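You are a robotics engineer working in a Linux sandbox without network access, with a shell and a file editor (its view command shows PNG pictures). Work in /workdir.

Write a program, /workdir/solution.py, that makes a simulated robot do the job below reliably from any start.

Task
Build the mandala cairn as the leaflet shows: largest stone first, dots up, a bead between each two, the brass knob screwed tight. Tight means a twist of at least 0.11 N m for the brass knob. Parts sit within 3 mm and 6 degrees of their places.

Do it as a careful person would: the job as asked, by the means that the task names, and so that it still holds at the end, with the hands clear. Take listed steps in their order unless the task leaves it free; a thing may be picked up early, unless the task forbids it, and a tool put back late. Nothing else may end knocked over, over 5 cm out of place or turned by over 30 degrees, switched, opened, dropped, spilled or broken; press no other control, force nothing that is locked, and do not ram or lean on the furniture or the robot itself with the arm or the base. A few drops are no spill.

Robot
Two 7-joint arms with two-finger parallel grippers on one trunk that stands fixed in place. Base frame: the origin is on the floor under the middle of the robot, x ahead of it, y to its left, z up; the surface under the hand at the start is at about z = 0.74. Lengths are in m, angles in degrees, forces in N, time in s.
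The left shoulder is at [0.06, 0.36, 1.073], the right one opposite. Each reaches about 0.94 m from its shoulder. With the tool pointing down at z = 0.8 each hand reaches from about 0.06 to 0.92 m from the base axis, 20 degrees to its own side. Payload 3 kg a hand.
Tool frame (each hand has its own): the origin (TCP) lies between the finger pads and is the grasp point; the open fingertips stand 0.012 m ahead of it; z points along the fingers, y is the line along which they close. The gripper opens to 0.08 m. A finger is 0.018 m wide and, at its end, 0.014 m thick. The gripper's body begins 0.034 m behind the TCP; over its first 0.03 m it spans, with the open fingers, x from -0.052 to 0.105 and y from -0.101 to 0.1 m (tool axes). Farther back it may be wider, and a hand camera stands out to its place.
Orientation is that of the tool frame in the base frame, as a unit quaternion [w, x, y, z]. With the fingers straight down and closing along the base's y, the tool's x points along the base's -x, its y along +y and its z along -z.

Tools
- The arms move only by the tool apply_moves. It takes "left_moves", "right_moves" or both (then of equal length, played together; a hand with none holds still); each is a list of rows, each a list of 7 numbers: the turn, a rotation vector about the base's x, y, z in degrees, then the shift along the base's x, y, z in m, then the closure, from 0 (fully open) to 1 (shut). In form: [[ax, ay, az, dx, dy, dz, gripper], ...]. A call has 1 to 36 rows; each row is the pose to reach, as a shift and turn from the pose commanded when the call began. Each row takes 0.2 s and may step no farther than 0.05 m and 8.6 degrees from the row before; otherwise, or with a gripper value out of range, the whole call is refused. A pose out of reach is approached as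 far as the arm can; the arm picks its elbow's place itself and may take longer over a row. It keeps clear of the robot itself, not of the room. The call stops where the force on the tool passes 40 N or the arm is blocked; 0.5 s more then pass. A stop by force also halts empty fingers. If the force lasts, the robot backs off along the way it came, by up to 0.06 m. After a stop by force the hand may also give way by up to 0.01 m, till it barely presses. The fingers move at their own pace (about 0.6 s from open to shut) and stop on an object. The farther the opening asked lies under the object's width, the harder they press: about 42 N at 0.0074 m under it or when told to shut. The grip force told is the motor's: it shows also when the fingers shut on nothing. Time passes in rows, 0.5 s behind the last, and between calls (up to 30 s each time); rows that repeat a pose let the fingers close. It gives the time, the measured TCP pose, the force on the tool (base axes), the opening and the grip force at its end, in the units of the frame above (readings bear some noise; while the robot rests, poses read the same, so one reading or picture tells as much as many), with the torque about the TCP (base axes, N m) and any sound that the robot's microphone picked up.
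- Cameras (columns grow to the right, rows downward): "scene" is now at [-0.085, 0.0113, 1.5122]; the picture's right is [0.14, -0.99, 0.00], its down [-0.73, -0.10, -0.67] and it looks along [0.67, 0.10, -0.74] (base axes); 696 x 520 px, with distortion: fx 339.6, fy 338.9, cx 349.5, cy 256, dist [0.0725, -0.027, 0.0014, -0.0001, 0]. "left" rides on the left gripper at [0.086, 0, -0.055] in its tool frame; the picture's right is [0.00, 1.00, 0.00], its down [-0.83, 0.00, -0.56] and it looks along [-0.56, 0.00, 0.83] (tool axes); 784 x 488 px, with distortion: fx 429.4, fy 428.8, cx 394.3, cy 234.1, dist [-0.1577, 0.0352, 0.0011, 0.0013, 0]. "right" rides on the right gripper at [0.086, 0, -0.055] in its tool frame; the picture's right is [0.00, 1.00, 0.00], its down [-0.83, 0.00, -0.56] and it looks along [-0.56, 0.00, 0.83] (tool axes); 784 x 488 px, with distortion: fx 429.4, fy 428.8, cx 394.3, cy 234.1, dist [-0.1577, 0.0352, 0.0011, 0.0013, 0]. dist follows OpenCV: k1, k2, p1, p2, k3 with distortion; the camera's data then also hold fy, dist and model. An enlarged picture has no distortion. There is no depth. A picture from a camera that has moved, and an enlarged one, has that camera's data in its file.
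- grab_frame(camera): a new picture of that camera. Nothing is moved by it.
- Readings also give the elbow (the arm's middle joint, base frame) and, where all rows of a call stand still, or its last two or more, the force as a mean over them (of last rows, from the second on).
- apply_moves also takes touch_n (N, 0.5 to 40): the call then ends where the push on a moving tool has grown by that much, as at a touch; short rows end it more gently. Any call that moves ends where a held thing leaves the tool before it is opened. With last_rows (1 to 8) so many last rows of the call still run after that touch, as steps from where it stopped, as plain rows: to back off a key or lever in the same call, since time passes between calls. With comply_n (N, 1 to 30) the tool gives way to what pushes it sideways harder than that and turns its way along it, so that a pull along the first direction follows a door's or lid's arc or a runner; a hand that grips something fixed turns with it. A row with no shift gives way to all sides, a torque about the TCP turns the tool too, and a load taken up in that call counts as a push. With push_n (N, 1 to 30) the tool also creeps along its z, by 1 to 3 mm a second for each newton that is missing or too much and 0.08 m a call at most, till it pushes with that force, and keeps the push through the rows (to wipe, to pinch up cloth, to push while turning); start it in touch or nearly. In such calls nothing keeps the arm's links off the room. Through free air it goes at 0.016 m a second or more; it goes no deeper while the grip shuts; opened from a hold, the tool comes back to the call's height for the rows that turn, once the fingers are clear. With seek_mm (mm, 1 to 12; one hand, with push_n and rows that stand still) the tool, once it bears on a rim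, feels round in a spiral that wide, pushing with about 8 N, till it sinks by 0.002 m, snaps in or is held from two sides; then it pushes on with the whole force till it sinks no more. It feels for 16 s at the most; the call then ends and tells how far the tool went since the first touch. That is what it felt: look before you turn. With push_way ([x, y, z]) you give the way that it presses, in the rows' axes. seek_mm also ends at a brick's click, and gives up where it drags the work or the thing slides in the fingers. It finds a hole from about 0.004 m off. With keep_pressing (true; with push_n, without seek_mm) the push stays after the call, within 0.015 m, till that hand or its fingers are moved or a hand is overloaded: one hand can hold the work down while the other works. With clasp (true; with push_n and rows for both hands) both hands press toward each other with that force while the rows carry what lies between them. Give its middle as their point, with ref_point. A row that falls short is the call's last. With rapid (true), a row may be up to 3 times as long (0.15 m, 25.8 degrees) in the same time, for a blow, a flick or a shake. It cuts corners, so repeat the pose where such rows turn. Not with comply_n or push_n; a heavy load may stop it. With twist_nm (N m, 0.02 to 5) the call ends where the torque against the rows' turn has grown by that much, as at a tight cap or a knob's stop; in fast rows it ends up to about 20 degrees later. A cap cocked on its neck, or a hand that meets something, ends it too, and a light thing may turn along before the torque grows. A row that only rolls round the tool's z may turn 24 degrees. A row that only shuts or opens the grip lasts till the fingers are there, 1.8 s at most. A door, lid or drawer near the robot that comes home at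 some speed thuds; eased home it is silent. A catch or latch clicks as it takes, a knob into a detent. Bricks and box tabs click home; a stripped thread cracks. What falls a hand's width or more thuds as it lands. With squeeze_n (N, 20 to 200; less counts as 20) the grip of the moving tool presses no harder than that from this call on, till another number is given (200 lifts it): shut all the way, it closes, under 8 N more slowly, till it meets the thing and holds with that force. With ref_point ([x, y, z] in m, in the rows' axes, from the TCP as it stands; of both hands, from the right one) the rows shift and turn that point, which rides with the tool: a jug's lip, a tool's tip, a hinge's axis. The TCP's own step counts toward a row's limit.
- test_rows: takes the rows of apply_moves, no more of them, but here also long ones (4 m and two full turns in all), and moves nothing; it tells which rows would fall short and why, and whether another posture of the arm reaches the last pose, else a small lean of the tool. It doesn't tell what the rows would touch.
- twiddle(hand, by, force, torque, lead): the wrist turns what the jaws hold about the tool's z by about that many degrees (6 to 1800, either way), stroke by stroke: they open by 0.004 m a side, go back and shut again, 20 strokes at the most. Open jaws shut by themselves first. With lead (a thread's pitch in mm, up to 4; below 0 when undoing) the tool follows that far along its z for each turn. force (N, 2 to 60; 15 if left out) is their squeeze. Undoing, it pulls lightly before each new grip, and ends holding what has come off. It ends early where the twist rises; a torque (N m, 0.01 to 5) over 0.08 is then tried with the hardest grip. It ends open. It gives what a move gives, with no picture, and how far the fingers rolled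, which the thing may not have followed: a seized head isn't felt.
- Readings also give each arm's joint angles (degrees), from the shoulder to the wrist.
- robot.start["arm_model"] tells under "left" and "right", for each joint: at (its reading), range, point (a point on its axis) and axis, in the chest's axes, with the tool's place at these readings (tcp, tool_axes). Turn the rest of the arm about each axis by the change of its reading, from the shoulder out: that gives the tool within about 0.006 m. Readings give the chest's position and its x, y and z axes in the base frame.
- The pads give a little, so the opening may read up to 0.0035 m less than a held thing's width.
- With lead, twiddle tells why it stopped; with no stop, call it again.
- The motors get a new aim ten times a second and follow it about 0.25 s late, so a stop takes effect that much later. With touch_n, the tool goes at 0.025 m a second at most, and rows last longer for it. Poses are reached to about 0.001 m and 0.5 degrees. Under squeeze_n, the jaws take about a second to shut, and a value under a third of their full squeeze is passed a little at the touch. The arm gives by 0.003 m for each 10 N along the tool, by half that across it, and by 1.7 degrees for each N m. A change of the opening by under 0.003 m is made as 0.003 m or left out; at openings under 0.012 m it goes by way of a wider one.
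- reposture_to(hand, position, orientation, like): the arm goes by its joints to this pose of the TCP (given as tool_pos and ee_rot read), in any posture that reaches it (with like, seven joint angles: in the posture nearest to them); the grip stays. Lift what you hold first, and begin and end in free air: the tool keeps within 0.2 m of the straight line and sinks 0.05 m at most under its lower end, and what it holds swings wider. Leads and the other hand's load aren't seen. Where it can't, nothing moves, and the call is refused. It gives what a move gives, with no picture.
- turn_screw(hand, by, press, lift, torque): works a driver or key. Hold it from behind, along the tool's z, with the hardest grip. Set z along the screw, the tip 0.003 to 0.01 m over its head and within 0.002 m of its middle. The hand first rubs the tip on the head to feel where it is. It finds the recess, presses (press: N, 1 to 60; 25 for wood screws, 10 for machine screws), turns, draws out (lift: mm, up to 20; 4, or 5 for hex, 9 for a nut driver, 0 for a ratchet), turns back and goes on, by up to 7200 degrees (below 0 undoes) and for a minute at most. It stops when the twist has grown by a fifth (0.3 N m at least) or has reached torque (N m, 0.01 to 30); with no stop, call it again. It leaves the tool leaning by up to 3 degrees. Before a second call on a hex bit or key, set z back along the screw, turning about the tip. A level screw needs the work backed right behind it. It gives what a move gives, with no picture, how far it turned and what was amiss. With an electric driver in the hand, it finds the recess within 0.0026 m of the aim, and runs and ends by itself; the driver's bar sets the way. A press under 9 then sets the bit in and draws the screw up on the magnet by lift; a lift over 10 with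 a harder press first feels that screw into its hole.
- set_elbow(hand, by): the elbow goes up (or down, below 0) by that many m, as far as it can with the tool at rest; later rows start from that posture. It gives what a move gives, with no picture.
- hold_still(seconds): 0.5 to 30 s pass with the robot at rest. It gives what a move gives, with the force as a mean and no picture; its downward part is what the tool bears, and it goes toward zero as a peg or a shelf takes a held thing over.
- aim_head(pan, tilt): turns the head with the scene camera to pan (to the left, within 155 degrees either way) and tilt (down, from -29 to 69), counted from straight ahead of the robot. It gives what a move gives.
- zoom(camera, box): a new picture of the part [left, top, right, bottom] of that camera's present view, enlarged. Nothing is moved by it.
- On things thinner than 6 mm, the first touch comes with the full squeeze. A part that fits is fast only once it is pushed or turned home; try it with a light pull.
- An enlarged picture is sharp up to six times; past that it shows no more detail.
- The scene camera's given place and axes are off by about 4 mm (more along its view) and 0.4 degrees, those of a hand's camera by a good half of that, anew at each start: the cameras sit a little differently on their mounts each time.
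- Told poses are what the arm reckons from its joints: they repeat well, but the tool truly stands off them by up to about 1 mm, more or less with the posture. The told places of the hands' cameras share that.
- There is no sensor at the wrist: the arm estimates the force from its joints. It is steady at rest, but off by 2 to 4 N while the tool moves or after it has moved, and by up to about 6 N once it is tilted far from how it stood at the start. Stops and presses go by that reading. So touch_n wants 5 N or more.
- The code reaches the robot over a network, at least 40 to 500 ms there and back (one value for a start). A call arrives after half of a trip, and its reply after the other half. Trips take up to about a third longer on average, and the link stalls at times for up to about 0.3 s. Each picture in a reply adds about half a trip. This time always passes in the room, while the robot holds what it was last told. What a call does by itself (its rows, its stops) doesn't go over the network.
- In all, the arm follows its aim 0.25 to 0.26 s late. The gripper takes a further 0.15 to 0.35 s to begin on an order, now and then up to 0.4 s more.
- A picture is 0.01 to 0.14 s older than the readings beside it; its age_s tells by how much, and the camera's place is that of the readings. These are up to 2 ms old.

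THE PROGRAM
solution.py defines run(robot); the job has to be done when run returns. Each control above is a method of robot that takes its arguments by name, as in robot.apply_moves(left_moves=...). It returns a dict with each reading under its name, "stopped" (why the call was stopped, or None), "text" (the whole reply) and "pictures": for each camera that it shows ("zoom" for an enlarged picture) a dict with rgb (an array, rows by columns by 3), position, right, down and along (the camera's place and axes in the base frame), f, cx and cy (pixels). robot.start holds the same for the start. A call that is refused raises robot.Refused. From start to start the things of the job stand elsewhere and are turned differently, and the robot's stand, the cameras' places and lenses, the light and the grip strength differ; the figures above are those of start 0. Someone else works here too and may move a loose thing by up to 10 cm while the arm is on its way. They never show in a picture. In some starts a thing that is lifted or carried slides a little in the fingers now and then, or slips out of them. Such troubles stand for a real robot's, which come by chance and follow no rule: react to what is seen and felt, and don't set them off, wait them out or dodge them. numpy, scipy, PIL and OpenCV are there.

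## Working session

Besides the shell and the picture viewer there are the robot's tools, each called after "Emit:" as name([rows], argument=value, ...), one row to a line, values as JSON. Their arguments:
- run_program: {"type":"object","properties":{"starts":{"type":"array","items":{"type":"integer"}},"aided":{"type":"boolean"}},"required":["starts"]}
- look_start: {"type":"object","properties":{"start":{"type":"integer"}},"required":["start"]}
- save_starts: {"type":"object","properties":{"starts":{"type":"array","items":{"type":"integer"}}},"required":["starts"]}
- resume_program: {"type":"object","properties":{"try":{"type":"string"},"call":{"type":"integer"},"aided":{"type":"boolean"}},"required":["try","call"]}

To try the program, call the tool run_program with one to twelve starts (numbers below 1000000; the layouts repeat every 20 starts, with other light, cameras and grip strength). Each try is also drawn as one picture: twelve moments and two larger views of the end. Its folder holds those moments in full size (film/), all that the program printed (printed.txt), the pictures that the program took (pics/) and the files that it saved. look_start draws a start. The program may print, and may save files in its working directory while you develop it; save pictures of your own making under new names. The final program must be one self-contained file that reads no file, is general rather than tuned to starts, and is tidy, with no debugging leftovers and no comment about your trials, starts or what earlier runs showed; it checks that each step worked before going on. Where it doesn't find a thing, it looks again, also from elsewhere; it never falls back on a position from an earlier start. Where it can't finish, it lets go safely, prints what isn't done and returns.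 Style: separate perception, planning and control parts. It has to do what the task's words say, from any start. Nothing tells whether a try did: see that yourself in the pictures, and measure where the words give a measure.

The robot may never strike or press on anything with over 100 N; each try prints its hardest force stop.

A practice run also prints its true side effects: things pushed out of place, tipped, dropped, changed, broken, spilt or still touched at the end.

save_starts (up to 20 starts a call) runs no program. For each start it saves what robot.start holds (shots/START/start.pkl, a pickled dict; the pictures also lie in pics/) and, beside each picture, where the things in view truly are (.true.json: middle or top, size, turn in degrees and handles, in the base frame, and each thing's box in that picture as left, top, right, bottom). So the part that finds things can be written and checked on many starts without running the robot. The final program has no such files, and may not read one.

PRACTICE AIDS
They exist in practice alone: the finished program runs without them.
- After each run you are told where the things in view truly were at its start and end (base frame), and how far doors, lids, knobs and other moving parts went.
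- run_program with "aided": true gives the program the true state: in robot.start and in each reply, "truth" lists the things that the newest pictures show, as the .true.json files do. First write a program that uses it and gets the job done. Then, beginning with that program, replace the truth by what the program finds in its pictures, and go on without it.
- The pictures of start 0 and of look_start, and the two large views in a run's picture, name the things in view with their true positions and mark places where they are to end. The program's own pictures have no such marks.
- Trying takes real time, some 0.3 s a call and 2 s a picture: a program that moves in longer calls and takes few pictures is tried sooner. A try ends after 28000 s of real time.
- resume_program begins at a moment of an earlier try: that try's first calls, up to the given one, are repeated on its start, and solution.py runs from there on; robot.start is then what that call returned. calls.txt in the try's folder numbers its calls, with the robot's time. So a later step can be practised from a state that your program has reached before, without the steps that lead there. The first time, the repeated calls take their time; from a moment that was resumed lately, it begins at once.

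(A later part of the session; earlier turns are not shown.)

Emit:
run_program(starts=[20,21,23,24,25,46,27,29,30,31,35,39])

```text
start 20: the program ran to its end; ended at 544 s after 208 calls; force stops 0; side effects: none; picture: runs/014_start20/film.png
truly, at the start (base frame, m): drilled blue stone middle [0.544, 0.307, 0.759], turned 136.0 degrees; wooden bead middle [0.653, 0.299, 0.756], turned -90.0 degrees; drilled teal stone middle [0.643, -0.171, 0.758], turned 10.0 degrees; wooden bead middle [0.633, -0.079, 0.756], turned -136.0 degrees; drilled purple stone middle [0.643, 0.389, 0.758], turned 5.0 degrees; wooden bead middle [0.543, 0.389, 0.756], turned -90.0 degrees; drilled red stone middle [0.553, -0.081, 0.757], turned -10.0 degrees; brass knob middle [0.543, -0.171, 0.762], turned -90.0 degrees; cairn foot middle [0.613, 0.109, 0.827], turned -90.0 degrees; cairn work board middle [0.593, 0.109, 0.744], turned -90.0 degrees
truly, at the end (base frame, m): drilled blue stone middle [0.613, 0.109, 0.787], turned 90.0 degrees; wooden bead middle [0.613, 0.109, 0.869], turned -123.0 degrees; drilled teal stone middle [0.613, 0.109, 0.82], turned 89.0 degrees; wooden bead middle [0.613, 0.109, 0.837], turned -108.0 degrees; drilled purple stone middle [0.613, 0.109, 0.853], turned -90.0 degrees; drilled red stone middle [0.613, 0.109, 0.884], turned 90.0 degrees; brass knob middle [0.613, 0.109, 0.905], turned -69.0 degrees; cairn foot middle [0.613, 0.109, 0.827], turned -90.0 degrees; cairn work board middle [0.593, 0.109, 0.744], turned -90.0 degrees
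062] support 0.97
 222.1 s  held bead [0.1 0.  9. ] at [0.6121 0.1082 0.9309] yaw -0.0 abs -0.0 tilt 0.6 support 0.96 gap 0.0211
 228.0 s  in [0.6134 0.1085 0.88  ] short 0.0007 None F [-1.7, 0.0, 0.0]
 228.0 s  held bead [0.2 0.1 8.9] at [0.6128 0.1086 0.871 ] yaw -0.0 abs -0.0 tilt 0.4 support 0.82 gap 0.0211
 234.0 s  seated bead [-0.4 -0.1  0.8] yaw 0.0 support 0.90
 234.0 s  the bead is on the rod
 237.7 s  take red stone [ 0.553 -0.082  0.757] -8 with right yaw -8 opening 0.059 width 0.035 room 0.035
 256.5 s  rod [0.613  0.1092 0.9063] support 0.95
 258.9 s  held red stone [-0.  -0.   7.2] at [0.6132 0.1097 0.9328] yaw 0.6 abs 4.5 tilt 1.0 support 0.90 gap 0.0339
 264.0 s  in [0.6132 0.1091 0.8926] short -0.0003 None F [-0.6, 0.0, -0.2]
 264.0 s  held red stone [ 0.2 -0.   7.1] at [0.6133 0.1087 0.8855] yaw 0.6 abs 3.8 tilt 0.5 support 0.83 gap 0.0339
 269.9 s  seated red stone [ 0.8  0.5 -1.1] yaw 2.6 support 0.83
 269.9 s  the red stone is on the rod
 273.6 s  take brass knob [ 0.543 -0.172  0.762] 0 with right yaw 60 opening 0.049 width 0.025 room 0.188
 291.5 s  rod [0.6128 0.1092 0.9063] support 0.93
 294.3 s  held brass knob [ 0.5 -0.1  2.6] at [0.6125 0.1085 0.9374] yaw 0.0 abs -0.2 tilt 0.9 support 0.96 gap 0.0246
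 299.1 s  knob in [0.613  0.1097 0.9164] depth 0.0056 stopped in row 10 (right hand): the force on the tool changed by as much as was asked; the commanded pose now lies on the row's line, as far along as the tool got F [0.0, -1.3, 2.9]
 310.8 s  seated brass knob [ 0.2  0.9 -1.1] yaw 0.0 support 0.96
 310.8 s  the brass knob is on the rod
   twiddle 720 0.06 None | time: 372.8 fingers rolled: 720.0 strokes: 6 [0.613  0.1093 0.9115]
   twiddle 720 0.06 None | time: 443.6 fingers rolled: 700.0 strokes: 8 [0.613  0.1094 0.9103]
   twiddle 720 0.06 the twist at the wrist rose to the torque asked for | time: 509.8 fingers rolled: 596.0 strokes: 6 stopped: the twist at the wrist rose to the torque asked for [0.613  0.1087 0.9115]
   twiddle 60 0.15 the twist at the wrist rose to the torque asked for | time: 523.9 fingers rolled: 2.0 strokes: 2 stopped: the twist at the wrist rose to the torque asked for [0.6137 0.1096 0.9094]
   twiddle 30 0.17 the twist at the wrist rose to the torque asked for | time: 536.5 fingers rolled: 0.0 strokes: 2 stopped: the twist at the wrist rose to the torque asked for [0.6138 0.1097 0.9095]
 539.8 s  seated brass knob [ 0.6  1.1 -1.7] yaw 0.0 support 0.94
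 543.5 s  the cairn is built and the knob is tight

start 21: the program ran to its end; ended at 585 s after 222 calls; force stops 0; side effects: none; picture: runs/014_start21/film.png
truly, at the start (base frame, m): drilled blue stone middle [0.553, 0.199, 0.759], turned -15.0 degrees; wooden bead middle [0.641, 0.184, 0.756], turned -80.0 degrees; drilled teal stone middle [0.643, -0.271, 0.758], turned 10.0 degrees; wooden bead middle [0.641, -0.166, 0.756], turned -141.0 degrees; drilled purple stone middle [0.627, 0.286, 0.758], turned 80.0 degrees; wooden bead middle [0.543, 0.289, 0.756], turned -90.0 degrees; drilled red stone middle [0.553, -0.181, 0.757], turned -10.0 degrees; brass knob middle [0.543, -0.271, 0.762], turned -90.0 degrees; cairn foot middle [0.613, 0.009, 0.827], turned -90.0 degrees; cairn work board middle [0.593, 0.009, 0.744], turned -90.0 degrees
truly, at the end (base frame, m): drilled blue stone middle [0.613, 0.008, 0.787], turned -90.0 degrees; wooden bead middle [0.613, 0.009, 0.869], turned -112.0 degrees; drilled teal stone middle [0.613, 0.009, 0.82], turned 90.0 degrees; wooden bead middle [0.613, 0.009, 0.837], turned -111.0 degrees; drilled purple stone middle [0.613, 0.009, 0.853], turned 90.0 degrees; drilled red stone middle [0.613, 0.009, 0.884], turned 91.0 degrees; brass knob middle [0.613, 0.009, 0.905], turned -67.0 degrees; cairn foot middle [0.613, 0.009, 0.827], turned -90.0 degrees; cairn work board middle [0.593, 0.009, 0.744], turned -90.0 degrees
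2 tilt 0.3 support 0.99 gap 0.0211
 238.8 s  in [0.6132 0.009  0.8777] short 0.0002 None F [1.8, 1.2, 1.6]
 238.8 s  held bead [-0.1  0.1  7.6] at [0.6129 0.0082 0.8699] yaw 0.0 abs -0.1 tilt 0.3 support 0.92 gap 0.0211
 244.2 s  seated bead [0.1 0.2 1.3] yaw -0.0 support 0.89
 244.2 s  the bead is on the rod
 247.8 s  take red stone [ 0.553 -0.181  0.757] -8 with right yaw -8 opening 0.059 width 0.035 room 0.035
 265.1 s  rod [0.613  0.0098 0.9072] support 0.97
 267.5 s  held red stone [ 0.7 -0.   8.1] at [0.6133 0.009  0.9331] yaw -0.1 abs 3.9 tilt 0.8 support 0.88 gap 0.0341
 272.4 s  in [0.6132 0.0107 0.8939] short 0.0002 None F [-0.9, 1.2, -1.2]
 272.4 s  held red stone [ 0.8 -0.   8.1] at [0.6133 0.0099 0.8858] yaw -0.1 abs 3.8 tilt 0.1 support 0.85 gap 0.0341
 278.1 s  seated red stone [0.7 1.4 0. ] yaw 3.1 support 0.89
 278.1 s  the red stone is on the rod
 281.7 s  take brass knob [ 0.543 -0.271  0.763] 0 with right yaw 60 opening 0.049 width 0.025 room 0.152
 299.0 s  rod [0.6129 0.0098 0.9066] support 0.92
 302.0 s  held brass knob [ 0.6 -0.   2.6] at [0.6131 0.0101 0.9385] yaw 0.0 abs -0.1 tilt 1.3 support 1.00 gap 0.0244
 307.4 s  knob in [0.6126 0.0097 0.9168] depth 0.0054 stopped in row 10 (right hand): the force on the tool changed by as much as was asked; the commanded pose now lies on the row's line, as far along as the tool got F [-0.9, 0.6, 0.8]
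 318.7 s  seated brass knob [-0.   0.4 -1.6] yaw 0.0 support 0.94
 318.7 s  the brass knob is on the rod
   twiddle 720 0.06 None | time: 387.6 fingers rolled: 700.0 strokes: 8 [0.6129 0.0094 0.9121]
   twiddle 720 0.06 None | time: 455.2 fingers rolled: 720.0 strokes: 7 [0.613  0.0093 0.9104]
   twiddle 720 0.06 None | time: 523.2 fingers rolled: 417.0 strokes: 10 [0.613  0.0092 0.9127]
   twiddle 720 0.06 the twist at the wrist rose to the torque asked for | time: 551.5 fingers rolled: 197.0 strokes: 4 stopped: the twist at the wrist rose to the torque asked for [0.6137 0.0095 0.9123]
   twiddle 60 0.15 the twist at the wrist rose to the torque asked for | time: 564.8 fingers rolled: 2.0 strokes: 2 stopped: the twist at the wrist rose to the torque asked for [0.6125 0.0092 0.9095]
   twiddle 30 0.17 the twist at the wrist rose to the torque asked for | time: 577.0 fingers rolled: 1.0 strokes: 2 stopped: the twist at the wrist rose to the torque asked for [0.6124 0.0093 0.9094]
 581.3 s  seated brass knob [ 0.5  0.4 -0.9] yaw -0.0 support 0.99
 584.9 s  the cairn is built and the knob is tight

start 23: the program ran to its end; ended at 499 s after 207 calls; force stops 0; side effects: none; picture: runs/014_start23/film.png
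truly, at the start (base frame, m): drilled blue stone middle [0.553, 0.249, 0.759], turned -15.0 degrees; wooden bead middle [0.64, 0.231, 0.756], turned -136.0 degrees; drilled teal stone middle [0.643, -0.221, 0.758], turned 10.0 degrees; wooden bead middle [0.653, -0.131, 0.756], turned -90.0 degrees; drilled purple stone middle [0.643, 0.339, 0.758], turned 5.0 degrees; wooden bead middle [0.528, 0.324, 0.756], turned -109.0 degrees; drilled red stone middle [0.553, -0.131, 0.757], turned -10.0 degrees; brass knob middle [0.535, -0.234, 0.762], turned -32.0 degrees; cairn foot middle [0.613, 0.059, 0.827], turned -90.0 degrees; cairn work board middle [0.593, 0.059, 0.744], turned -90.0 degrees; cairn leaflet middle [0.884, 0.09, 0.873], turned -94.0 degrees
truly, at the end (base frame, m): drilled blue stone middle [0.613, 0.059, 0.787], turned -89.0 degrees; wooden bead middle [0.613, 0.059, 0.869], turned -168.0 degrees; drilled teal stone middle [0.614, 0.059, 0.82], turned 90.0 degrees; wooden bead middle [0.614, 0.059, 0.837], turned -61.0 degrees; drilled purple stone middle [0.614, 0.059, 0.853], turned -90.0 degrees; drilled red stone middle [0.614, 0.059, 0.884], turned 92.0 degrees; brass knob middle [0.613, 0.059, 0.905], turned -13.0 degrees; cairn foot middle [0.613, 0.059, 0.827], turned -90.0 degrees; cairn work board middle [0.593, 0.059, 0.744], turned -90.0 degrees
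 purple stone is on the rod
 180.3 s  take bead [0.639 0.233 0.756] -0 with left yaw -60 opening 0.046 width 0.022 room 0.048
 196.1 s  rod [0.6136 0.0597 0.9055] support 0.94
 198.1 s  held bead [-0.4  0.   8.9] at [0.6133 0.0593 0.9303] yaw -0.0 abs 0.3 tilt 0.1 support 0.96 gap 0.0209
 203.4 s  in [0.6135 0.0596 0.8788] short -0.0003 None F [0.5, 1.6, 1.0]
 203.4 s  held bead [-0.2  0.   8.9] at [0.6132 0.0592 0.8697] yaw -0.0 abs -0.3 tilt 0.3 support 0.78 gap 0.0209
 208.4 s  seated bead [-0.   0.8  1.4] yaw 0.0 support 0.93
 208.4 s  the bead is on the rod
 211.7 s  take red stone [ 0.552 -0.131  0.757] -8 with right yaw -8 opening 0.059 width 0.035 room 0.049
 227.9 s  rod [0.6128 0.0599 0.9074] support 0.97
 229.8 s  held red stone [0.9 0.  6.4] at [0.6125 0.059  0.9355] yaw -0.3 abs 3.9 tilt 0.9 support 0.90 gap 0.0343
 234.4 s  in [0.6132 0.0613 0.8917] short 0.0003 None F [-0.4, -0.4, -0.3]
 234.4 s  held red stone [1.2 0.1 6.3] at [0.6131 0.0605 0.8852] yaw -0.3 abs 3.9 tilt 0.7 support 0.83 gap 0.0343
 239.4 s  seated red stone [-0.2  0.8 -0. ] yaw 2.7 support 0.93
 239.4 s  the red stone is on the rod
 242.8 s  take brass knob [ 0.534 -0.234  0.763] 1 with right yaw 60 opening 0.049 width 0.025 room 0.204
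 259.2 s  rod [0.613  0.06   0.9077] support 0.89
 261.8 s  held brass knob [0.2 0.1 2. ] at [0.6133 0.0611 0.9402] yaw 0.0 abs 0.2 tilt 1.5 support 0.98 gap 0.0247
 265.9 s  knob in [0.6127 0.0596 0.9164] depth 0.0062 None F [-2.0, -1.0, 2.8]
 277.0 s  seated brass knob [-0.3  0.9 -1.7] yaw -0.0 support 0.93
 277.0 s  the brass knob is on the rod
   twiddle 720 0.06 None | time: 346.1 fingers rolled: 720.0 strokes: 8 [0.6127 0.0606 0.9135]
   twiddle 720 0.06 None | time: 409.1 fingers rolled: 720.0 strokes: 7 [0.613  0.06   0.9125]
   twiddle 720 0.06 the twist at the wrist rose to the torque asked for | time: 467.6 fingers rolled: 576.0 strokes: 7 stopped: the twist at the wrist rose to the torque asked for [0.6128 0.0592 0.9137]
   twiddle 60 0.15 the twist at the wrist rose to the torque asked for | time: 480.9 fingers rolled: 2.0 strokes: 2 stopped: the twist at the wrist rose to the torque asked for [0.6132 0.0602 0.9109]
   twiddle 30 0.17 the twist at the wrist rose to the torque asked for | time: 492.6 fingers rolled: 1.0 strokes: 2 stopped: the twist at the wrist rose to the torque asked for [0.6132 0.0602 0.9109]
 495.6 s  seated brass knob [-0.4  1.1 -2.1] yaw -0.0 support 0.97
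 498.9 s  the cairn is built and the knob is tight

start 24: the program ran to its end; ended at 518 s after 232 calls; force stops 0; side effects: none; picture: runs/014_start24/film.png
truly, at the start (base frame, m): drilled blue stone middle [0.603, 0.199, 0.759], turned -15.0 degrees; wooden bead middle [0.703, 0.199, 0.756], turned -90.0 degrees; drilled teal stone middle [0.693, -0.271, 0.758], turned 10.0 degrees; wooden bead middle [0.703, -0.181, 0.756], turned -90.0 degrees; drilled purple stone middle [0.689, 0.298, 0.758], turned -5.0 degrees; wooden bead middle [0.593, 0.289, 0.756], turned -90.0 degrees; drilled red stone middle [0.603, -0.181, 0.757], turned -10.0 degrees; brass knob middle [0.593, -0.271, 0.762], turned -90.0 degrees; cairn foot middle [0.663, 0.009, 0.827], turned -90.0 degrees; cairn work board middle [0.643, 0.009, 0.744], turned -90.0 degrees
truly, at the end (base frame, m): drilled blue stone middle [0.663, 0.01, 0.787], turned -90.0 degrees; wooden bead middle [0.664, 0.009, 0.869], turned -123.0 degrees; drilled teal stone middle [0.663, 0.009, 0.82], turned 89.0 degrees; wooden bead middle [0.663, 0.009, 0.837], turned -63.0 degrees; drilled purple stone middle [0.663, 0.009, 0.853], turned -90.0 degrees; drilled red stone middle [0.663, 0.009, 0.884], turned 90.0 degrees; brass knob middle [0.663, 0.009, 0.905], turned -66.0 degrees; cairn foot middle [0.663, 0.009, 0.827], turned -90.0 degrees; cairn work board middle [0.643, 0.009, 0.744], turned -90.0 degrees
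0.9064] support 0.97
 208.9 s  held bead [0.2 0.1 8.1] at [0.6643 0.0082 0.9306] yaw -0.0 abs -0.0 tilt 0.8 support 0.90 gap 0.0207
 214.0 s  in [0.6638 0.009  0.8781] short -0.0005 None F [1.0, 1.7, 1.7]
 214.0 s  held bead [0.1 0.1 8.2] at [0.6641 0.0085 0.8698] yaw -0.0 abs -0.1 tilt 0.4 support 0.83 gap 0.0207
 218.4 s  seated bead [-0.2  0.9  0.7] yaw 0.0 support 0.91
 218.4 s  the bead is on the rod
 221.5 s  take red stone [ 0.602 -0.181  0.758] -8 with right yaw -8 opening 0.059 width 0.035 room 0.035
 236.4 s  rod [0.6629 0.0096 0.907 ] support 0.94
 238.3 s  held red stone [ 0.6 -0.   7.5] at [0.6629 0.0088 0.9336] yaw 0.2 abs 4.4 tilt 0.8 support 0.92 gap 0.0339
 242.6 s  in [0.6627 0.0101 0.8933] short -0.0001 None F [0.5, -1.4, 0.6]
 242.6 s  held red stone [0.7 0.  7.5] at [0.6629 0.0094 0.8861] yaw 0.2 abs 4.0 tilt 0.7 support 0.87 gap 0.0339
 247.2 s  seated red stone [-1.1  0.6 -1.6] yaw 2.9 support 0.87
 247.2 s  the red stone is on the rod
 250.2 s  take brass knob [ 0.592 -0.271  0.763] -0 with right yaw 60 opening 0.049 width 0.025 room 0.189
 265.4 s  rod [0.6631 0.0095 0.907 ] support 0.91
 267.3 s  held brass knob [ 0.5 -0.   2. ] at [0.6631 0.009  0.9398] yaw 0.0 abs 0.0 tilt 1.1 support 0.94 gap 0.0246
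 270.6 s  knob in [0.663  0.0102 0.9161] depth 0.0060 stopped in row 7 (right hand): the force on the tool changed by as much as was asked; the commanded pose now lies on the row's line, as far along as the tool got F [0.4, -0.1, 0.5]
 281.3 s  seated brass knob [ 0.   0.7 -1.8] yaw 0.0 support 0.90
 281.3 s  the brass knob is on the rod
   twiddle 720 0.06 None | time: 345.5 fingers rolled: 720.0 strokes: 6 [0.6633 0.0099 0.9109]
   twiddle 720 0.06 None | time: 415.0 fingers rolled: 710.0 strokes: 8 [0.6627 0.01   0.9112]
   twiddle 720 0.06 the twist at the wrist rose to the torque asked for | time: 482.9 fingers rolled: 595.0 strokes: 6 stopped: the twist at the wrist rose to the torque asked for [0.6629 0.0092 0.9117]
   twiddle 60 0.15 the twist at the wrist rose to the torque asked for | time: 498.3 fingers rolled: 24.0 strokes: 2 stopped: the twist at the wrist rose to the torque asked for [0.6631 0.0093 0.9096]
   twiddle 30 0.17 the twist at the wrist rose to the torque asked for | time: 511.3 fingers rolled: 2.0 strokes: 2 stopped: the twist at the wrist rose to the torque asked for [0.6631 0.0092 0.9096]
 514.6 s  seated brass knob [ 0.2  0.7 -1.8] yaw -0.0 support 0.96
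 517.7 s  the cairn is built and the knob is tight

start 25: the program ran to its end; ended at 539 s after 219 calls; force stops 0; side effects: none; picture: runs/014_start25/film.png
truly, at the start (base frame, m): drilled blue stone middle [0.553, 0.149, 0.759], turned -15.0 degrees; wooden bead middle [0.653, 0.149, 0.756], turned -90.0 degrees; drilled teal stone middle [0.643, -0.321, 0.758], turned 10.0 degrees; wooden bead middle [0.66, -0.248, 0.756], turned 141.0 degrees; drilled purple stone middle [0.643, 0.239, 0.758], turned 5.0 degrees; wooden bead middle [0.543, 0.239, 0.756], turned -90.0 degrees; drilled red stone middle [0.562, -0.231, 0.757], turned -14.0 degrees; brass knob middle [0.543, -0.321, 0.762], turned -90.0 degrees; cairn foot middle [0.613, -0.041, 0.827], turned -90.0 degrees; cairn work board middle [0.593, -0.041, 0.744], turned -90.0 degrees; cairn leaflet middle [0.898, -0.113, 0.873], turned -87.0 degrees
truly, at the end (base frame, m): drilled blue stone middle [0.613, -0.041, 0.787], turned -87.0 degrees; wooden bead middle [0.613, -0.041, 0.869], turned -122.0 degrees; drilled teal stone middle [0.613, -0.041, 0.82], turned 89.0 degrees; wooden bead middle [0.613, -0.041, 0.837], turned 170.0 degrees; drilled purple stone middle [0.613, -0.041, 0.853], turned -90.0 degrees; drilled red stone middle [0.613, -0.041, 0.884], turned 92.0 degrees; brass knob middle [0.613, -0.041, 0.905], turned -68.0 degrees; cairn foot middle [0.613, -0.041, 0.827], turned -90.0 degrees; cairn work board middle [0.593, -0.041, 0.744], turned -90.0 degrees
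201.9 s  in [ 0.6129 -0.0424  0.8775] short -0.0003 None F [0.6, 0.4, -1.2]
 201.9 s  held bead [1.2 0.  8.4] at [ 0.6131 -0.0418  0.8692] yaw -0.0 abs -0.4 tilt 0.7 support 0.76 gap 0.0213
 206.5 s  seated bead [0.2 1.  0.9] yaw 0.0 support 0.88
 206.5 s  the bead is on the rod
 209.7 s  take red stone [ 0.562 -0.231  0.757] 168 with right yaw -12 opening 0.059 width 0.035 room 0.036
 226.8 s  rod [ 0.6128 -0.0406  0.9061] support 0.97
 228.6 s  held red stone [0.8 0.1 7.2] at [ 0.6124 -0.0411  0.9334] yaw 0.4 abs 4.4 tilt 1.1 support 0.90 gap 0.0343
 232.9 s  in [ 0.6132 -0.04    0.8925] short 0.0004 None F [0.0, -1.1, 0.1]
 232.9 s  held red stone [1.  0.1 7.2] at [ 0.6132 -0.0408  0.8853] yaw 0.2 abs 4.3 tilt 0.3 support 0.87 gap 0.0343
 237.5 s  seated red stone [ 0.3  0.7 -0.4] yaw 3.6 support 0.87
 237.5 s  the red stone is on the rod
 240.7 s  take brass knob [ 0.543 -0.321  0.762] -1 with right yaw 60 opening 0.049 width 0.025 room 0.134
 256.3 s  rod [ 0.6127 -0.0408  0.9065] support 0.85
 258.0 s  held brass knob [0.6 0.1 2. ] at [ 0.6123 -0.0414  0.9384] yaw 0.0 abs 0.1 tilt 1.1 support 1.00 gap 0.0248
 262.1 s  knob in [ 0.6131 -0.0401  0.9156] depth 0.0059 stopped in row 10 (right hand): the force on the tool changed by as much as was asked; the commanded pose now lies on the row's line, as far along as the tool got F [-0.4, -1.1, 0.1]
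 273.0 s  seated brass knob [ 0.3  0.7 -1.5] yaw 0.0 support 0.97
 273.0 s  the brass knob is on the rod
   twiddle 720 0.06 None | time: 335.9 fingers rolled: 431.0 strokes: 8 [ 0.6133 -0.0413  0.9127]
   twiddle 720 0.06 None | time: 396.6 fingers rolled: 720.0 strokes: 6 [ 0.6131 -0.0412  0.9111]
   twiddle 720 0.06 None | time: 459.2 fingers rolled: 478.0 strokes: 9 [ 0.6131 -0.0408  0.9116]
   twiddle 720 0.06 the twist at the wrist rose to the torque asked for | time: 508.6 fingers rolled: 424.0 strokes: 5 stopped: the twist at the wrist rose to the torque asked for [ 0.6129 -0.0415  0.9122]
   twiddle 60 0.15 the twist at the wrist rose to the torque asked for | time: 521.5 fingers rolled: 1.0 strokes: 2 stopped: the twist at the wrist rose to the torque asked for [ 0.6131 -0.0413  0.9097]
   twiddle 30 0.17 the twist at the wrist rose to the torque asked for | time: 533.2 fingers rolled: 2.0 strokes: 2 stopped: the twist at the wrist rose to the torque asked for [ 0.6131 -0.0413  0.9097]
 535.8 s  seated brass knob [-0.   0.6 -1.5] yaw 0.0 support 0.97
 539.0 s  the cairn is built and the knob is tight

start 46: the program ran to its end; ended at 1218 s after 815 calls; force stops 0; side effects: none; picture: runs/014_start46/film.png
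truly, at the start (base frame, m): drilled blue stone middle [0.639, 0.142, 0.759], turned 18.0 degrees; wooden bead middle [0.753, 0.149, 0.756], turned -90.0 degrees; drilled teal stone middle [0.743, -0.321, 0.758], turned 10.0 degrees; wooden bead middle [0.753, -0.231, 0.756], turned -90.0 degrees; drilled purple stone middle [0.743, 0.239, 0.758], turned 5.0 degrees; wooden bead middle [0.643, 0.239, 0.756], turned -90.0 degrees; drilled red stone middle [0.666, -0.219, 0.757], turned 121.0 degrees; brass knob middle [0.643, -0.321, 0.762], turned -90.0 degrees; cairn foot middle [0.713, -0.041, 0.827], turned -90.0 degrees; cairn work board middle [0.693, -0.041, 0.744], turned -90.0 degrees
truly, at the end (base frame, m): drilled blue stone middle [0.713, -0.04, 0.787], turned -90.0 degrees; wooden bead middle [0.753, 0.149, 0.756], turned -90.0 degrees; drilled teal stone middle [0.713, -0.041, 0.82], turned 92.0 degrees; wooden bead middle [0.713, -0.04, 0.837], turned -58.0 degrees; drilled purple stone middle [0.743, 0.236, 0.758], turned 5.0 degrees; drilled red stone middle [0.666, -0.219, 0.757], turned 121.0 degrees; brass knob middle [0.643, -0.321, 0.762], turned -90.0 degrees; cairn foot middle [0.713, -0.041, 0.827], turned -90.0 degrees; cairn work board middle [0.693, -0.041, 0.744], turned -90.0 degrees
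pport 0.38
 811.0 s  the foot is not where it was
 827.3 s  rod [ 0.7225 -0.0331  0.8995] support 0.42
 827.3 s  the foot is not where it was
 842.0 s  rod [ 0.7237 -0.0335  0.8956] support 0.29
 842.0 s  the foot is not where it was
 851.6 s  the rod's tip is not to be seen
 863.8 s  take purple stone [0.743 0.237 0.756] 5 with left yaw 5 opening 0.066 width 0.042 room 0.031
 881.9 s  rod [ 0.7242 -0.0325  0.8956] support 0.38
 881.9 s  the foot is not where it was
 898.5 s  rod [ 0.7244 -0.0327  0.8961] support 0.38
 898.5 s  the foot is not where it was
 914.9 s  rod [ 0.7243 -0.0326  0.8962] support 0.38
 914.9 s  the foot is not where it was
 924.7 s  the rod's tip is not to be seen
 937.4 s  take purple stone [0.743 0.237 0.757] 6 with left yaw 6 opening 0.066 width 0.042 room 0.030
 955.8 s  rod [ 0.7245 -0.0332  0.896 ] support 0.33
 955.8 s  the foot is not where it was
 972.2 s  rod [ 0.7248 -0.0326  0.8959] support 0.33
 972.2 s  the foot is not where it was
 989.3 s  rod [ 0.7264 -0.0332  0.8968] support 0.32
 989.3 s  the foot is not where it was
 999.4 s  the rod's tip is not to be seen
1011.5 s  take purple stone [0.743 0.237 0.757] 5 with left yaw 5 opening 0.066 width 0.042 room 0.031
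1029.5 s  rod [ 0.7249 -0.0328  0.8961] support 0.35
1029.5 s  the foot is not where it was
1045.9 s  rod [ 0.7245 -0.0327  0.8957] support 0.36
1045.9 s  the foot is not where it was
1060.6 s  rod [ 0.7244 -0.0328  0.8957] support 0.40
1060.6 s  the foot is not where it was
1068.4 s  the rod's tip is not to be seen
1080.7 s  take purple stone [0.744 0.237 0.757] 5 with left yaw 5 opening 0.066 width 0.042 room 0.030
1098.6 s  rod [ 0.7248 -0.0323  0.8966] support 0.31
1098.6 s  the foot is not where it was
1113.4 s  rod [ 0.7247 -0.0326  0.8971] support 0.36
1113.4 s  the foot is not where it was
1128.0 s  rod [ 0.7243 -0.0325  0.8958] support 0.35
1128.0 s  the foot is not where it was
1136.1 s  the rod's tip is not to be seen
1148.3 s  take purple stone [0.743 0.236 0.757] 5 with left yaw 5 opening 0.066 width 0.042 room 0.030
1166.8 s  rod [ 0.7243 -0.0325  0.8963] support 0.33
1166.8 s  the foot is not where it was
1181.3 s  rod [ 0.7242 -0.0326  0.8953] support 0.30
1181.3 s  the foot is not where it was
1195.9 s  rod [ 0.7245 -0.0327  0.8959] support 0.40
1195.9 s  the foot is not where it was
1203.7 s  the rod's tip is not to be seen
1214.0 s  giving up: the purple stone could not be put on the rod. Not done: purple stone, bead, red stone, brass knob

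start 27: the program ran to its end; ended at 547 s after 227 calls; force stops 0; side effects: none; picture: runs/014_start27/film.png
truly, at the start (base frame, m): drilled blue stone middle [0.588, 0.213, 0.759], turned -97.0 degrees; wooden bead middle [0.684, 0.2, 0.756], turned -55.0 degrees; drilled teal stone middle [0.682, -0.256, 0.758], turned -69.0 degrees; wooden bead middle [0.703, -0.181, 0.756], turned -90.0 degrees; drilled purple stone middle [0.693, 0.289, 0.758], turned 5.0 degrees; wooden bead middle [0.593, 0.289, 0.756], turned -90.0 degrees; drilled red stone middle [0.603, -0.181, 0.757], turned -10.0 degrees; brass knob middle [0.593, -0.271, 0.762], turned -90.0 degrees; cairn foot middle [0.663, 0.009, 0.827], turned -90.0 degrees; cairn work board middle [0.643, 0.009, 0.744], turned -90.0 degrees; cairn leaflet middle [0.939, -0.022, 0.873], turned -83.0 degrees
truly, at the end (base frame, m): drilled blue stone middle [0.664, 0.009, 0.787], turned -89.0 degrees; wooden bead middle [0.664, 0.009, 0.869], turned -90.0 degrees; drilled teal stone middle [0.664, 0.009, 0.82], turned -90.0 degrees; wooden bead middle [0.664, 0.009, 0.837], turned -60.0 degrees; drilled purple stone middle [0.664, 0.009, 0.853], turned -90.0 degrees; drilled red stone middle [0.664, 0.009, 0.884], turned 90.0 degrees; brass knob middle [0.664, 0.009, 0.905], turned -59.0 degrees; cairn foot middle [0.664, 0.009, 0.827], turned -90.0 degrees; cairn work board middle [0.643, 0.009, 0.744], turned -90.0 degrees
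abs -0.0 tilt 0.4 support 0.94 gap 0.0213
 219.7 s  in [0.6636 0.0082 0.8789] short 0.0004 None F [0.1, -0.5, -0.2]
 219.7 s  held bead [1.2 0.  8.3] at [0.6632 0.0092 0.8703] yaw -0.0 abs 0.0 tilt 0.4 support 0.88 gap 0.0213
 224.4 s  seated bead [0.6 1.1 1.3] yaw 0.0 support 0.90
 224.4 s  the bead is on the rod
 227.6 s  take red stone [ 0.603 -0.181  0.757] -8 with right yaw -8 opening 0.059 width 0.035 room 0.035
 243.9 s  rod [0.6634 0.0089 0.908 ] support 0.96
 245.7 s  held red stone [0.9 0.  6.5] at [0.663  0.0081 0.9353] yaw 0.3 abs 4.1 tilt 0.8 support 0.87 gap 0.0343
 250.3 s  in [0.6633 0.01   0.8919] short 0.0003 None F [0.5, 3.7, -1.9]
 250.3 s  held red stone [1.  0.1 6.5] at [0.6632 0.0089 0.8857] yaw 0.4 abs 4.3 tilt 0.4 support 0.83 gap 0.0343
 255.0 s  seated red stone [ 0.5 -0.2 -0.4] yaw 4.0 support 0.89
 255.0 s  the red stone is on the rod
 258.2 s  take brass knob [ 0.592 -0.272  0.764] -0 with right yaw 60 opening 0.049 width 0.025 room 0.165
 273.8 s  rod [0.6632 0.0091 0.9082] support 0.83
 275.7 s  held brass knob [ 0.3 -0.   2.6] at [0.6631 0.0086 0.9398] yaw 0.0 abs -0.1 tilt 1.0 support 0.98 gap 0.0245
 279.4 s  knob in [0.663  0.0095 0.9171] depth 0.0067 stopped in row 8 (right hand): the force on the tool changed by as much as was asked; the commanded pose now lies on the row's line, as far along as the tool got F [-1.7, 0.5, -0.3]
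 290.2 s  seated brass knob [-0.1  0.6 -2. ] yaw -0.0 support 0.93
 290.2 s  the brass knob is on the rod
   twiddle 720 0.06 None | time: 352.2 fingers rolled: 720.0 strokes: 6 [0.6636 0.0089 0.9137]
   twiddle 720 0.06 None | time: 421.3 fingers rolled: 710.0 strokes: 8 [0.6637 0.0084 0.9131]
   twiddle 720 0.06 None | time: 485.9 fingers rolled: 540.0 strokes: 8 [0.6635 0.009  0.9123]
   twiddle 720 0.06 the twist at the wrist rose to the torque asked for | time: 511.6 fingers rolled: 64.0 strokes: 3 stopped: the twist at the wrist rose to the torque asked for [0.6635 0.0086 0.9154]
   twiddle 60 0.15 the twist at the wrist rose to the torque asked for | time: 525.4 fingers rolled: 12.0 strokes: 2 stopped: the twist at the wrist rose to the torque asked for [0.6635 0.0087 0.9111]
   twiddle 30 0.17 the twist at the wrist rose to the torque asked for | time: 539.4 fingers rolled: 11.0 strokes: 2 stopped: the twist at the wrist rose to the torque asked for [0.6631 0.0089 0.911 ]
 544.1 s  seated brass knob [ 0.7  1.  -2.8] yaw 0.0 support 0.96
 547.3 s  the cairn is built and the knob is tight

start 29: the program ran to its end; ended at 600 s after 230 calls; force stops 0; side effects: none; picture: runs/014_start29/film.png
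truly, at the start (base frame, m): drilled blue stone middle [0.603, 0.199, 0.759], turned -15.0 degrees; wooden bead middle [0.703, 0.199, 0.756], turned -90.0 degrees; drilled teal stone middle [0.693, -0.271, 0.758], turned 10.0 degrees; wooden bead middle [0.712, -0.195, 0.756], turned 52.0 degrees; drilled purple stone middle [0.693, 0.289, 0.758], turned 5.0 degrees; wooden bead middle [0.593, 0.289, 0.756], turned -90.0 degrees; drilled red stone middle [0.603, -0.181, 0.757], turned -10.0 degrees; brass knob middle [0.583, -0.289, 0.762], turned 69.0 degrees; cairn foot middle [0.663, 0.009, 0.827], turned -90.0 degrees; cairn work board middle [0.643, 0.009, 0.744], turned -90.0 degrees
truly, at the end (base frame, m): drilled blue stone middle [0.663, 0.009, 0.787], turned -89.0 degrees; wooden bead middle [0.663, 0.009, 0.869], turned -122.0 degrees; drilled teal stone middle [0.663, 0.009, 0.82], turned 90.0 degrees; wooden bead middle [0.664, 0.009, 0.837], turned 81.0 degrees; drilled purple stone middle [0.663, 0.01, 0.853], turned -89.0 degrees; drilled red stone middle [0.663, 0.009, 0.884], turned 91.0 degrees; brass knob middle [0.663, 0.009, 0.905], turned 93.0 degrees; cairn foot middle [0.663, 0.009, 0.827], turned -90.0 degrees; cairn work board middle [0.643, 0.009, 0.744], turned -90.0 degrees
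dth 0.022 room 0.059
 233.1 s  rod [0.663  0.0093 0.9068] support 0.95
 235.9 s  held bead [-0.6  0.   8.4] at [0.6642 0.0086 0.9325] yaw -0.0 abs -0.1 tilt 0.2 support 0.92 gap 0.0212
 242.2 s  in [0.6627 0.0099 0.8783] short -0.0006 None F [0.7, -0.5, -0.5]
 242.2 s  held bead [-0.3  0.1  8.1] at [0.663  0.0096 0.87  ] yaw -0.0 abs -0.1 tilt 0.9 support 0.84 gap 0.0212
 247.6 s  seated bead [-0.4  1.   0.9] yaw 0.0 support 0.92
 247.6 s  the bead is on the rod
 251.1 s  take red stone [ 0.603 -0.181  0.758] -8 with right yaw -8 opening 0.059 width 0.035 room 0.051
 267.9 s  rod [0.6629 0.0099 0.9069] support 0.95
 270.2 s  held red stone [ 0.3 -0.  10.4] at [0.6626 0.0097 0.9306] yaw -2.5 abs 1.5 tilt 1.2 support 0.94 gap 0.0343
 275.0 s  in [0.6632 0.0095 0.8967] short -0.0000 None F [0.4, -0.7, -0.4]
 275.0 s  held red stone [ 0.3 -0.1 10.5] at [0.6629 0.0091 0.8865] yaw -2.7 abs 3.9 tilt 1.1 support 0.94 gap 0.0343
 280.3 s  seated red stone [ 0.3 -0.3 -1.3] yaw 3.2 support 0.86
 280.3 s  the red stone is on the rod
 283.7 s  take brass knob [ 0.583 -0.289  0.763] 0 with right yaw 60 opening 0.049 width 0.025 room 0.174
 300.6 s  rod [0.6634 0.0094 0.9072] support 0.90
 303.6 s  held brass knob [ 0.4 -0.   3.2] at [0.6634 0.0098 0.9388] yaw -0.0 abs 0.0 tilt 1.1 support 1.00 gap 0.0243
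 308.7 s  knob in [0.6628 0.0097 0.9169] depth 0.0065 None F [0.8, 1.4, 4.2]
 320.0 s  seated brass knob [ 0.   0.5 -1.8] yaw 0.0 support 0.94
 320.0 s  the brass knob is on the rod
   twiddle 720 0.06 None | time: 382.3 fingers rolled: 711.0 strokes: 7 [0.6629 0.0092 0.9117]
   twiddle 720 0.06 None | time: 456.3 fingers rolled: 601.0 strokes: 8 [0.6625 0.0085 0.912 ]
   twiddle 720 0.06 None | time: 519.0 fingers rolled: 478.0 strokes: 8 [0.6628 0.009  0.9125]
   twiddle 720 0.06 the twist at the wrist rose to the torque asked for | time: 567.8 fingers rolled: 244.0 strokes: 8 stopped: the twist at the wrist rose to the torque asked for [0.663  0.0089 0.9133]
   twiddle 60 0.15 the twist at the wrist rose to the torque asked for | time: 581.2 fingers rolled: 11.0 strokes: 2 stopped: the twist at the wrist rose to the torque asked for [0.6629 0.009  0.9105]
   twiddle 30 0.17 the twist at the wrist rose to the torque asked for | time: 593.2 fingers rolled: 1.0 strokes: 2 stopped: the twist at the wrist rose to the torque asked for [0.6629 0.0091 0.9105]
 596.7 s  seated brass knob [-0.1  0.9 -1.9] yaw 0.0 support 0.98
 600.1 s  the cairn is built and the knob is tight

start 30: the program ran to its end; ended at 528 s after 214 calls; force stops 0; side effects: none; picture: runs/014_start30/film.png
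truly, at the start (base frame, m): drilled blue stone middle [0.589, 0.14, 0.759], turned -80.0 degrees; wooden bead middle [0.703, 0.149, 0.756], turned -90.0 degrees; drilled teal stone middle [0.693, -0.321, 0.758], turned 10.0 degrees; wooden bead middle [0.703, -0.231, 0.756], turned -90.0 degrees; drilled purple stone middle [0.693, 0.239, 0.758], turned 5.0 degrees; wooden bead middle [0.593, 0.239, 0.756], turned -90.0 degrees; drilled red stone middle [0.589, -0.247, 0.757], turned 99.0 degrees; brass knob middle [0.593, -0.321, 0.762], turned -90.0 degrees; cairn foot middle [0.663, -0.041, 0.827], turned -90.0 degrees; cairn work board middle [0.643, -0.041, 0.744], turned -90.0 degrees; cairn leaflet middle [0.952, 0.054, 0.873], turned -87.0 degrees
truly, at the end (base frame, m): drilled blue stone middle [0.664, -0.041, 0.787], turned -90.0 degrees; wooden bead middle [0.663, -0.041, 0.869], turned -124.0 degrees; drilled teal stone middle [0.663, -0.041, 0.82], turned 89.0 degrees; wooden bead middle [0.663, -0.041, 0.837], turned -60.0 degrees; drilled purple stone middle [0.663, -0.041, 0.853], turned -91.0 degrees; drilled red stone middle [0.663, -0.041, 0.884], turned 89.0 degrees; brass knob middle [0.663, -0.041, 0.905], turned -64.0 degrees; cairn foot middle [0.663, -0.041, 0.827], turned -90.0 degrees; cairn work board middle [0.643, -0.041, 0.744], turned -90.0 degrees
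 7.7] at [ 0.6643 -0.0397  0.9318] yaw 0.0 abs -0.1 tilt 0.3 support 0.99 gap 0.0212
 231.0 s  in [ 0.663  -0.0422  0.8773] short 0.0002 None F [-1.0, 1.1, -0.4]
 231.0 s  held bead [0.7 0.2 7.7] at [ 0.6637 -0.0417  0.8692] yaw -0.0 abs 0.3 tilt 1.1 support 0.82 gap 0.0212
 236.5 s  seated bead [-0.6  0.7  1.2] yaw 0.0 support 0.87
 236.5 s  the bead is on the rod
 240.2 s  take red stone [ 0.591 -0.246  0.757] 97 with right yaw 97 opening 0.059 width 0.035 room 0.053
 258.2 s  rod [ 0.6633 -0.0399  0.9063] support 0.99
 260.3 s  held red stone [ 1.1 -0.1  7.1] at [ 0.6627 -0.0407  0.9337] yaw 0.5 abs 4.8 tilt 1.4 support 0.95 gap 0.0343
 265.4 s  in [ 0.6629 -0.0383  0.8919] short -0.0001 None F [-0.9, 0.7, -0.5]
 265.4 s  held red stone [ 1.5 -0.1  6.8] at [ 0.6632 -0.0399  0.8854] yaw 0.3 abs 3.6 tilt 0.6 support 0.85 gap 0.0343
 270.9 s  seated red stone [-0.2  1.1  0.9] yaw 3.1 support 0.98
 270.9 s  the red stone is on the rod
 274.5 s  take brass knob [ 0.595 -0.321  0.762] -0 with right yaw 60 opening 0.049 width 0.025 room 0.187
 291.8 s  rod [ 0.6631 -0.0399  0.9064] support 0.88
 294.2 s  held brass knob [ 0.8 -0.1  2.8] at [ 0.6631 -0.041   0.9378] yaw 0.0 abs 0.0 tilt 1.2 support 0.98 gap 0.0246
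 298.2 s  knob in [ 0.6632 -0.0392  0.9165] depth 0.0057 stopped in row 7 (right hand): the force on the tool changed by as much as was asked; the commanded pose now lies on the row's line, as far along as the tool got F [-1.5, -0.5, 0.8]
 309.5 s  seated brass knob [ 0.   0.6 -0.6] yaw 0.0 support 0.93
 309.5 s  the brass knob is on the rod
   twiddle 720 0.06 None | time: 362.2 fingers rolled: 720.0 strokes: 5 [ 0.6632 -0.0408  0.9098]
   twiddle 720 0.06 None | time: 422.0 fingers rolled: 720.0 strokes: 5 [ 0.6632 -0.0413  0.9114]
   twiddle 720 0.06 the twist at the wrist rose to the torque asked for | time: 494.7 fingers rolled: 597.0 strokes: 8 stopped: the twist at the wrist rose to the torque asked for [ 0.6631 -0.0407  0.9101]
   twiddle 60 0.15 the twist at the wrist rose to the torque asked for | time: 508.2 fingers rolled: 2.0 strokes: 2 stopped: the twist at the wrist rose to the torque asked for [ 0.6636 -0.0401  0.9092]
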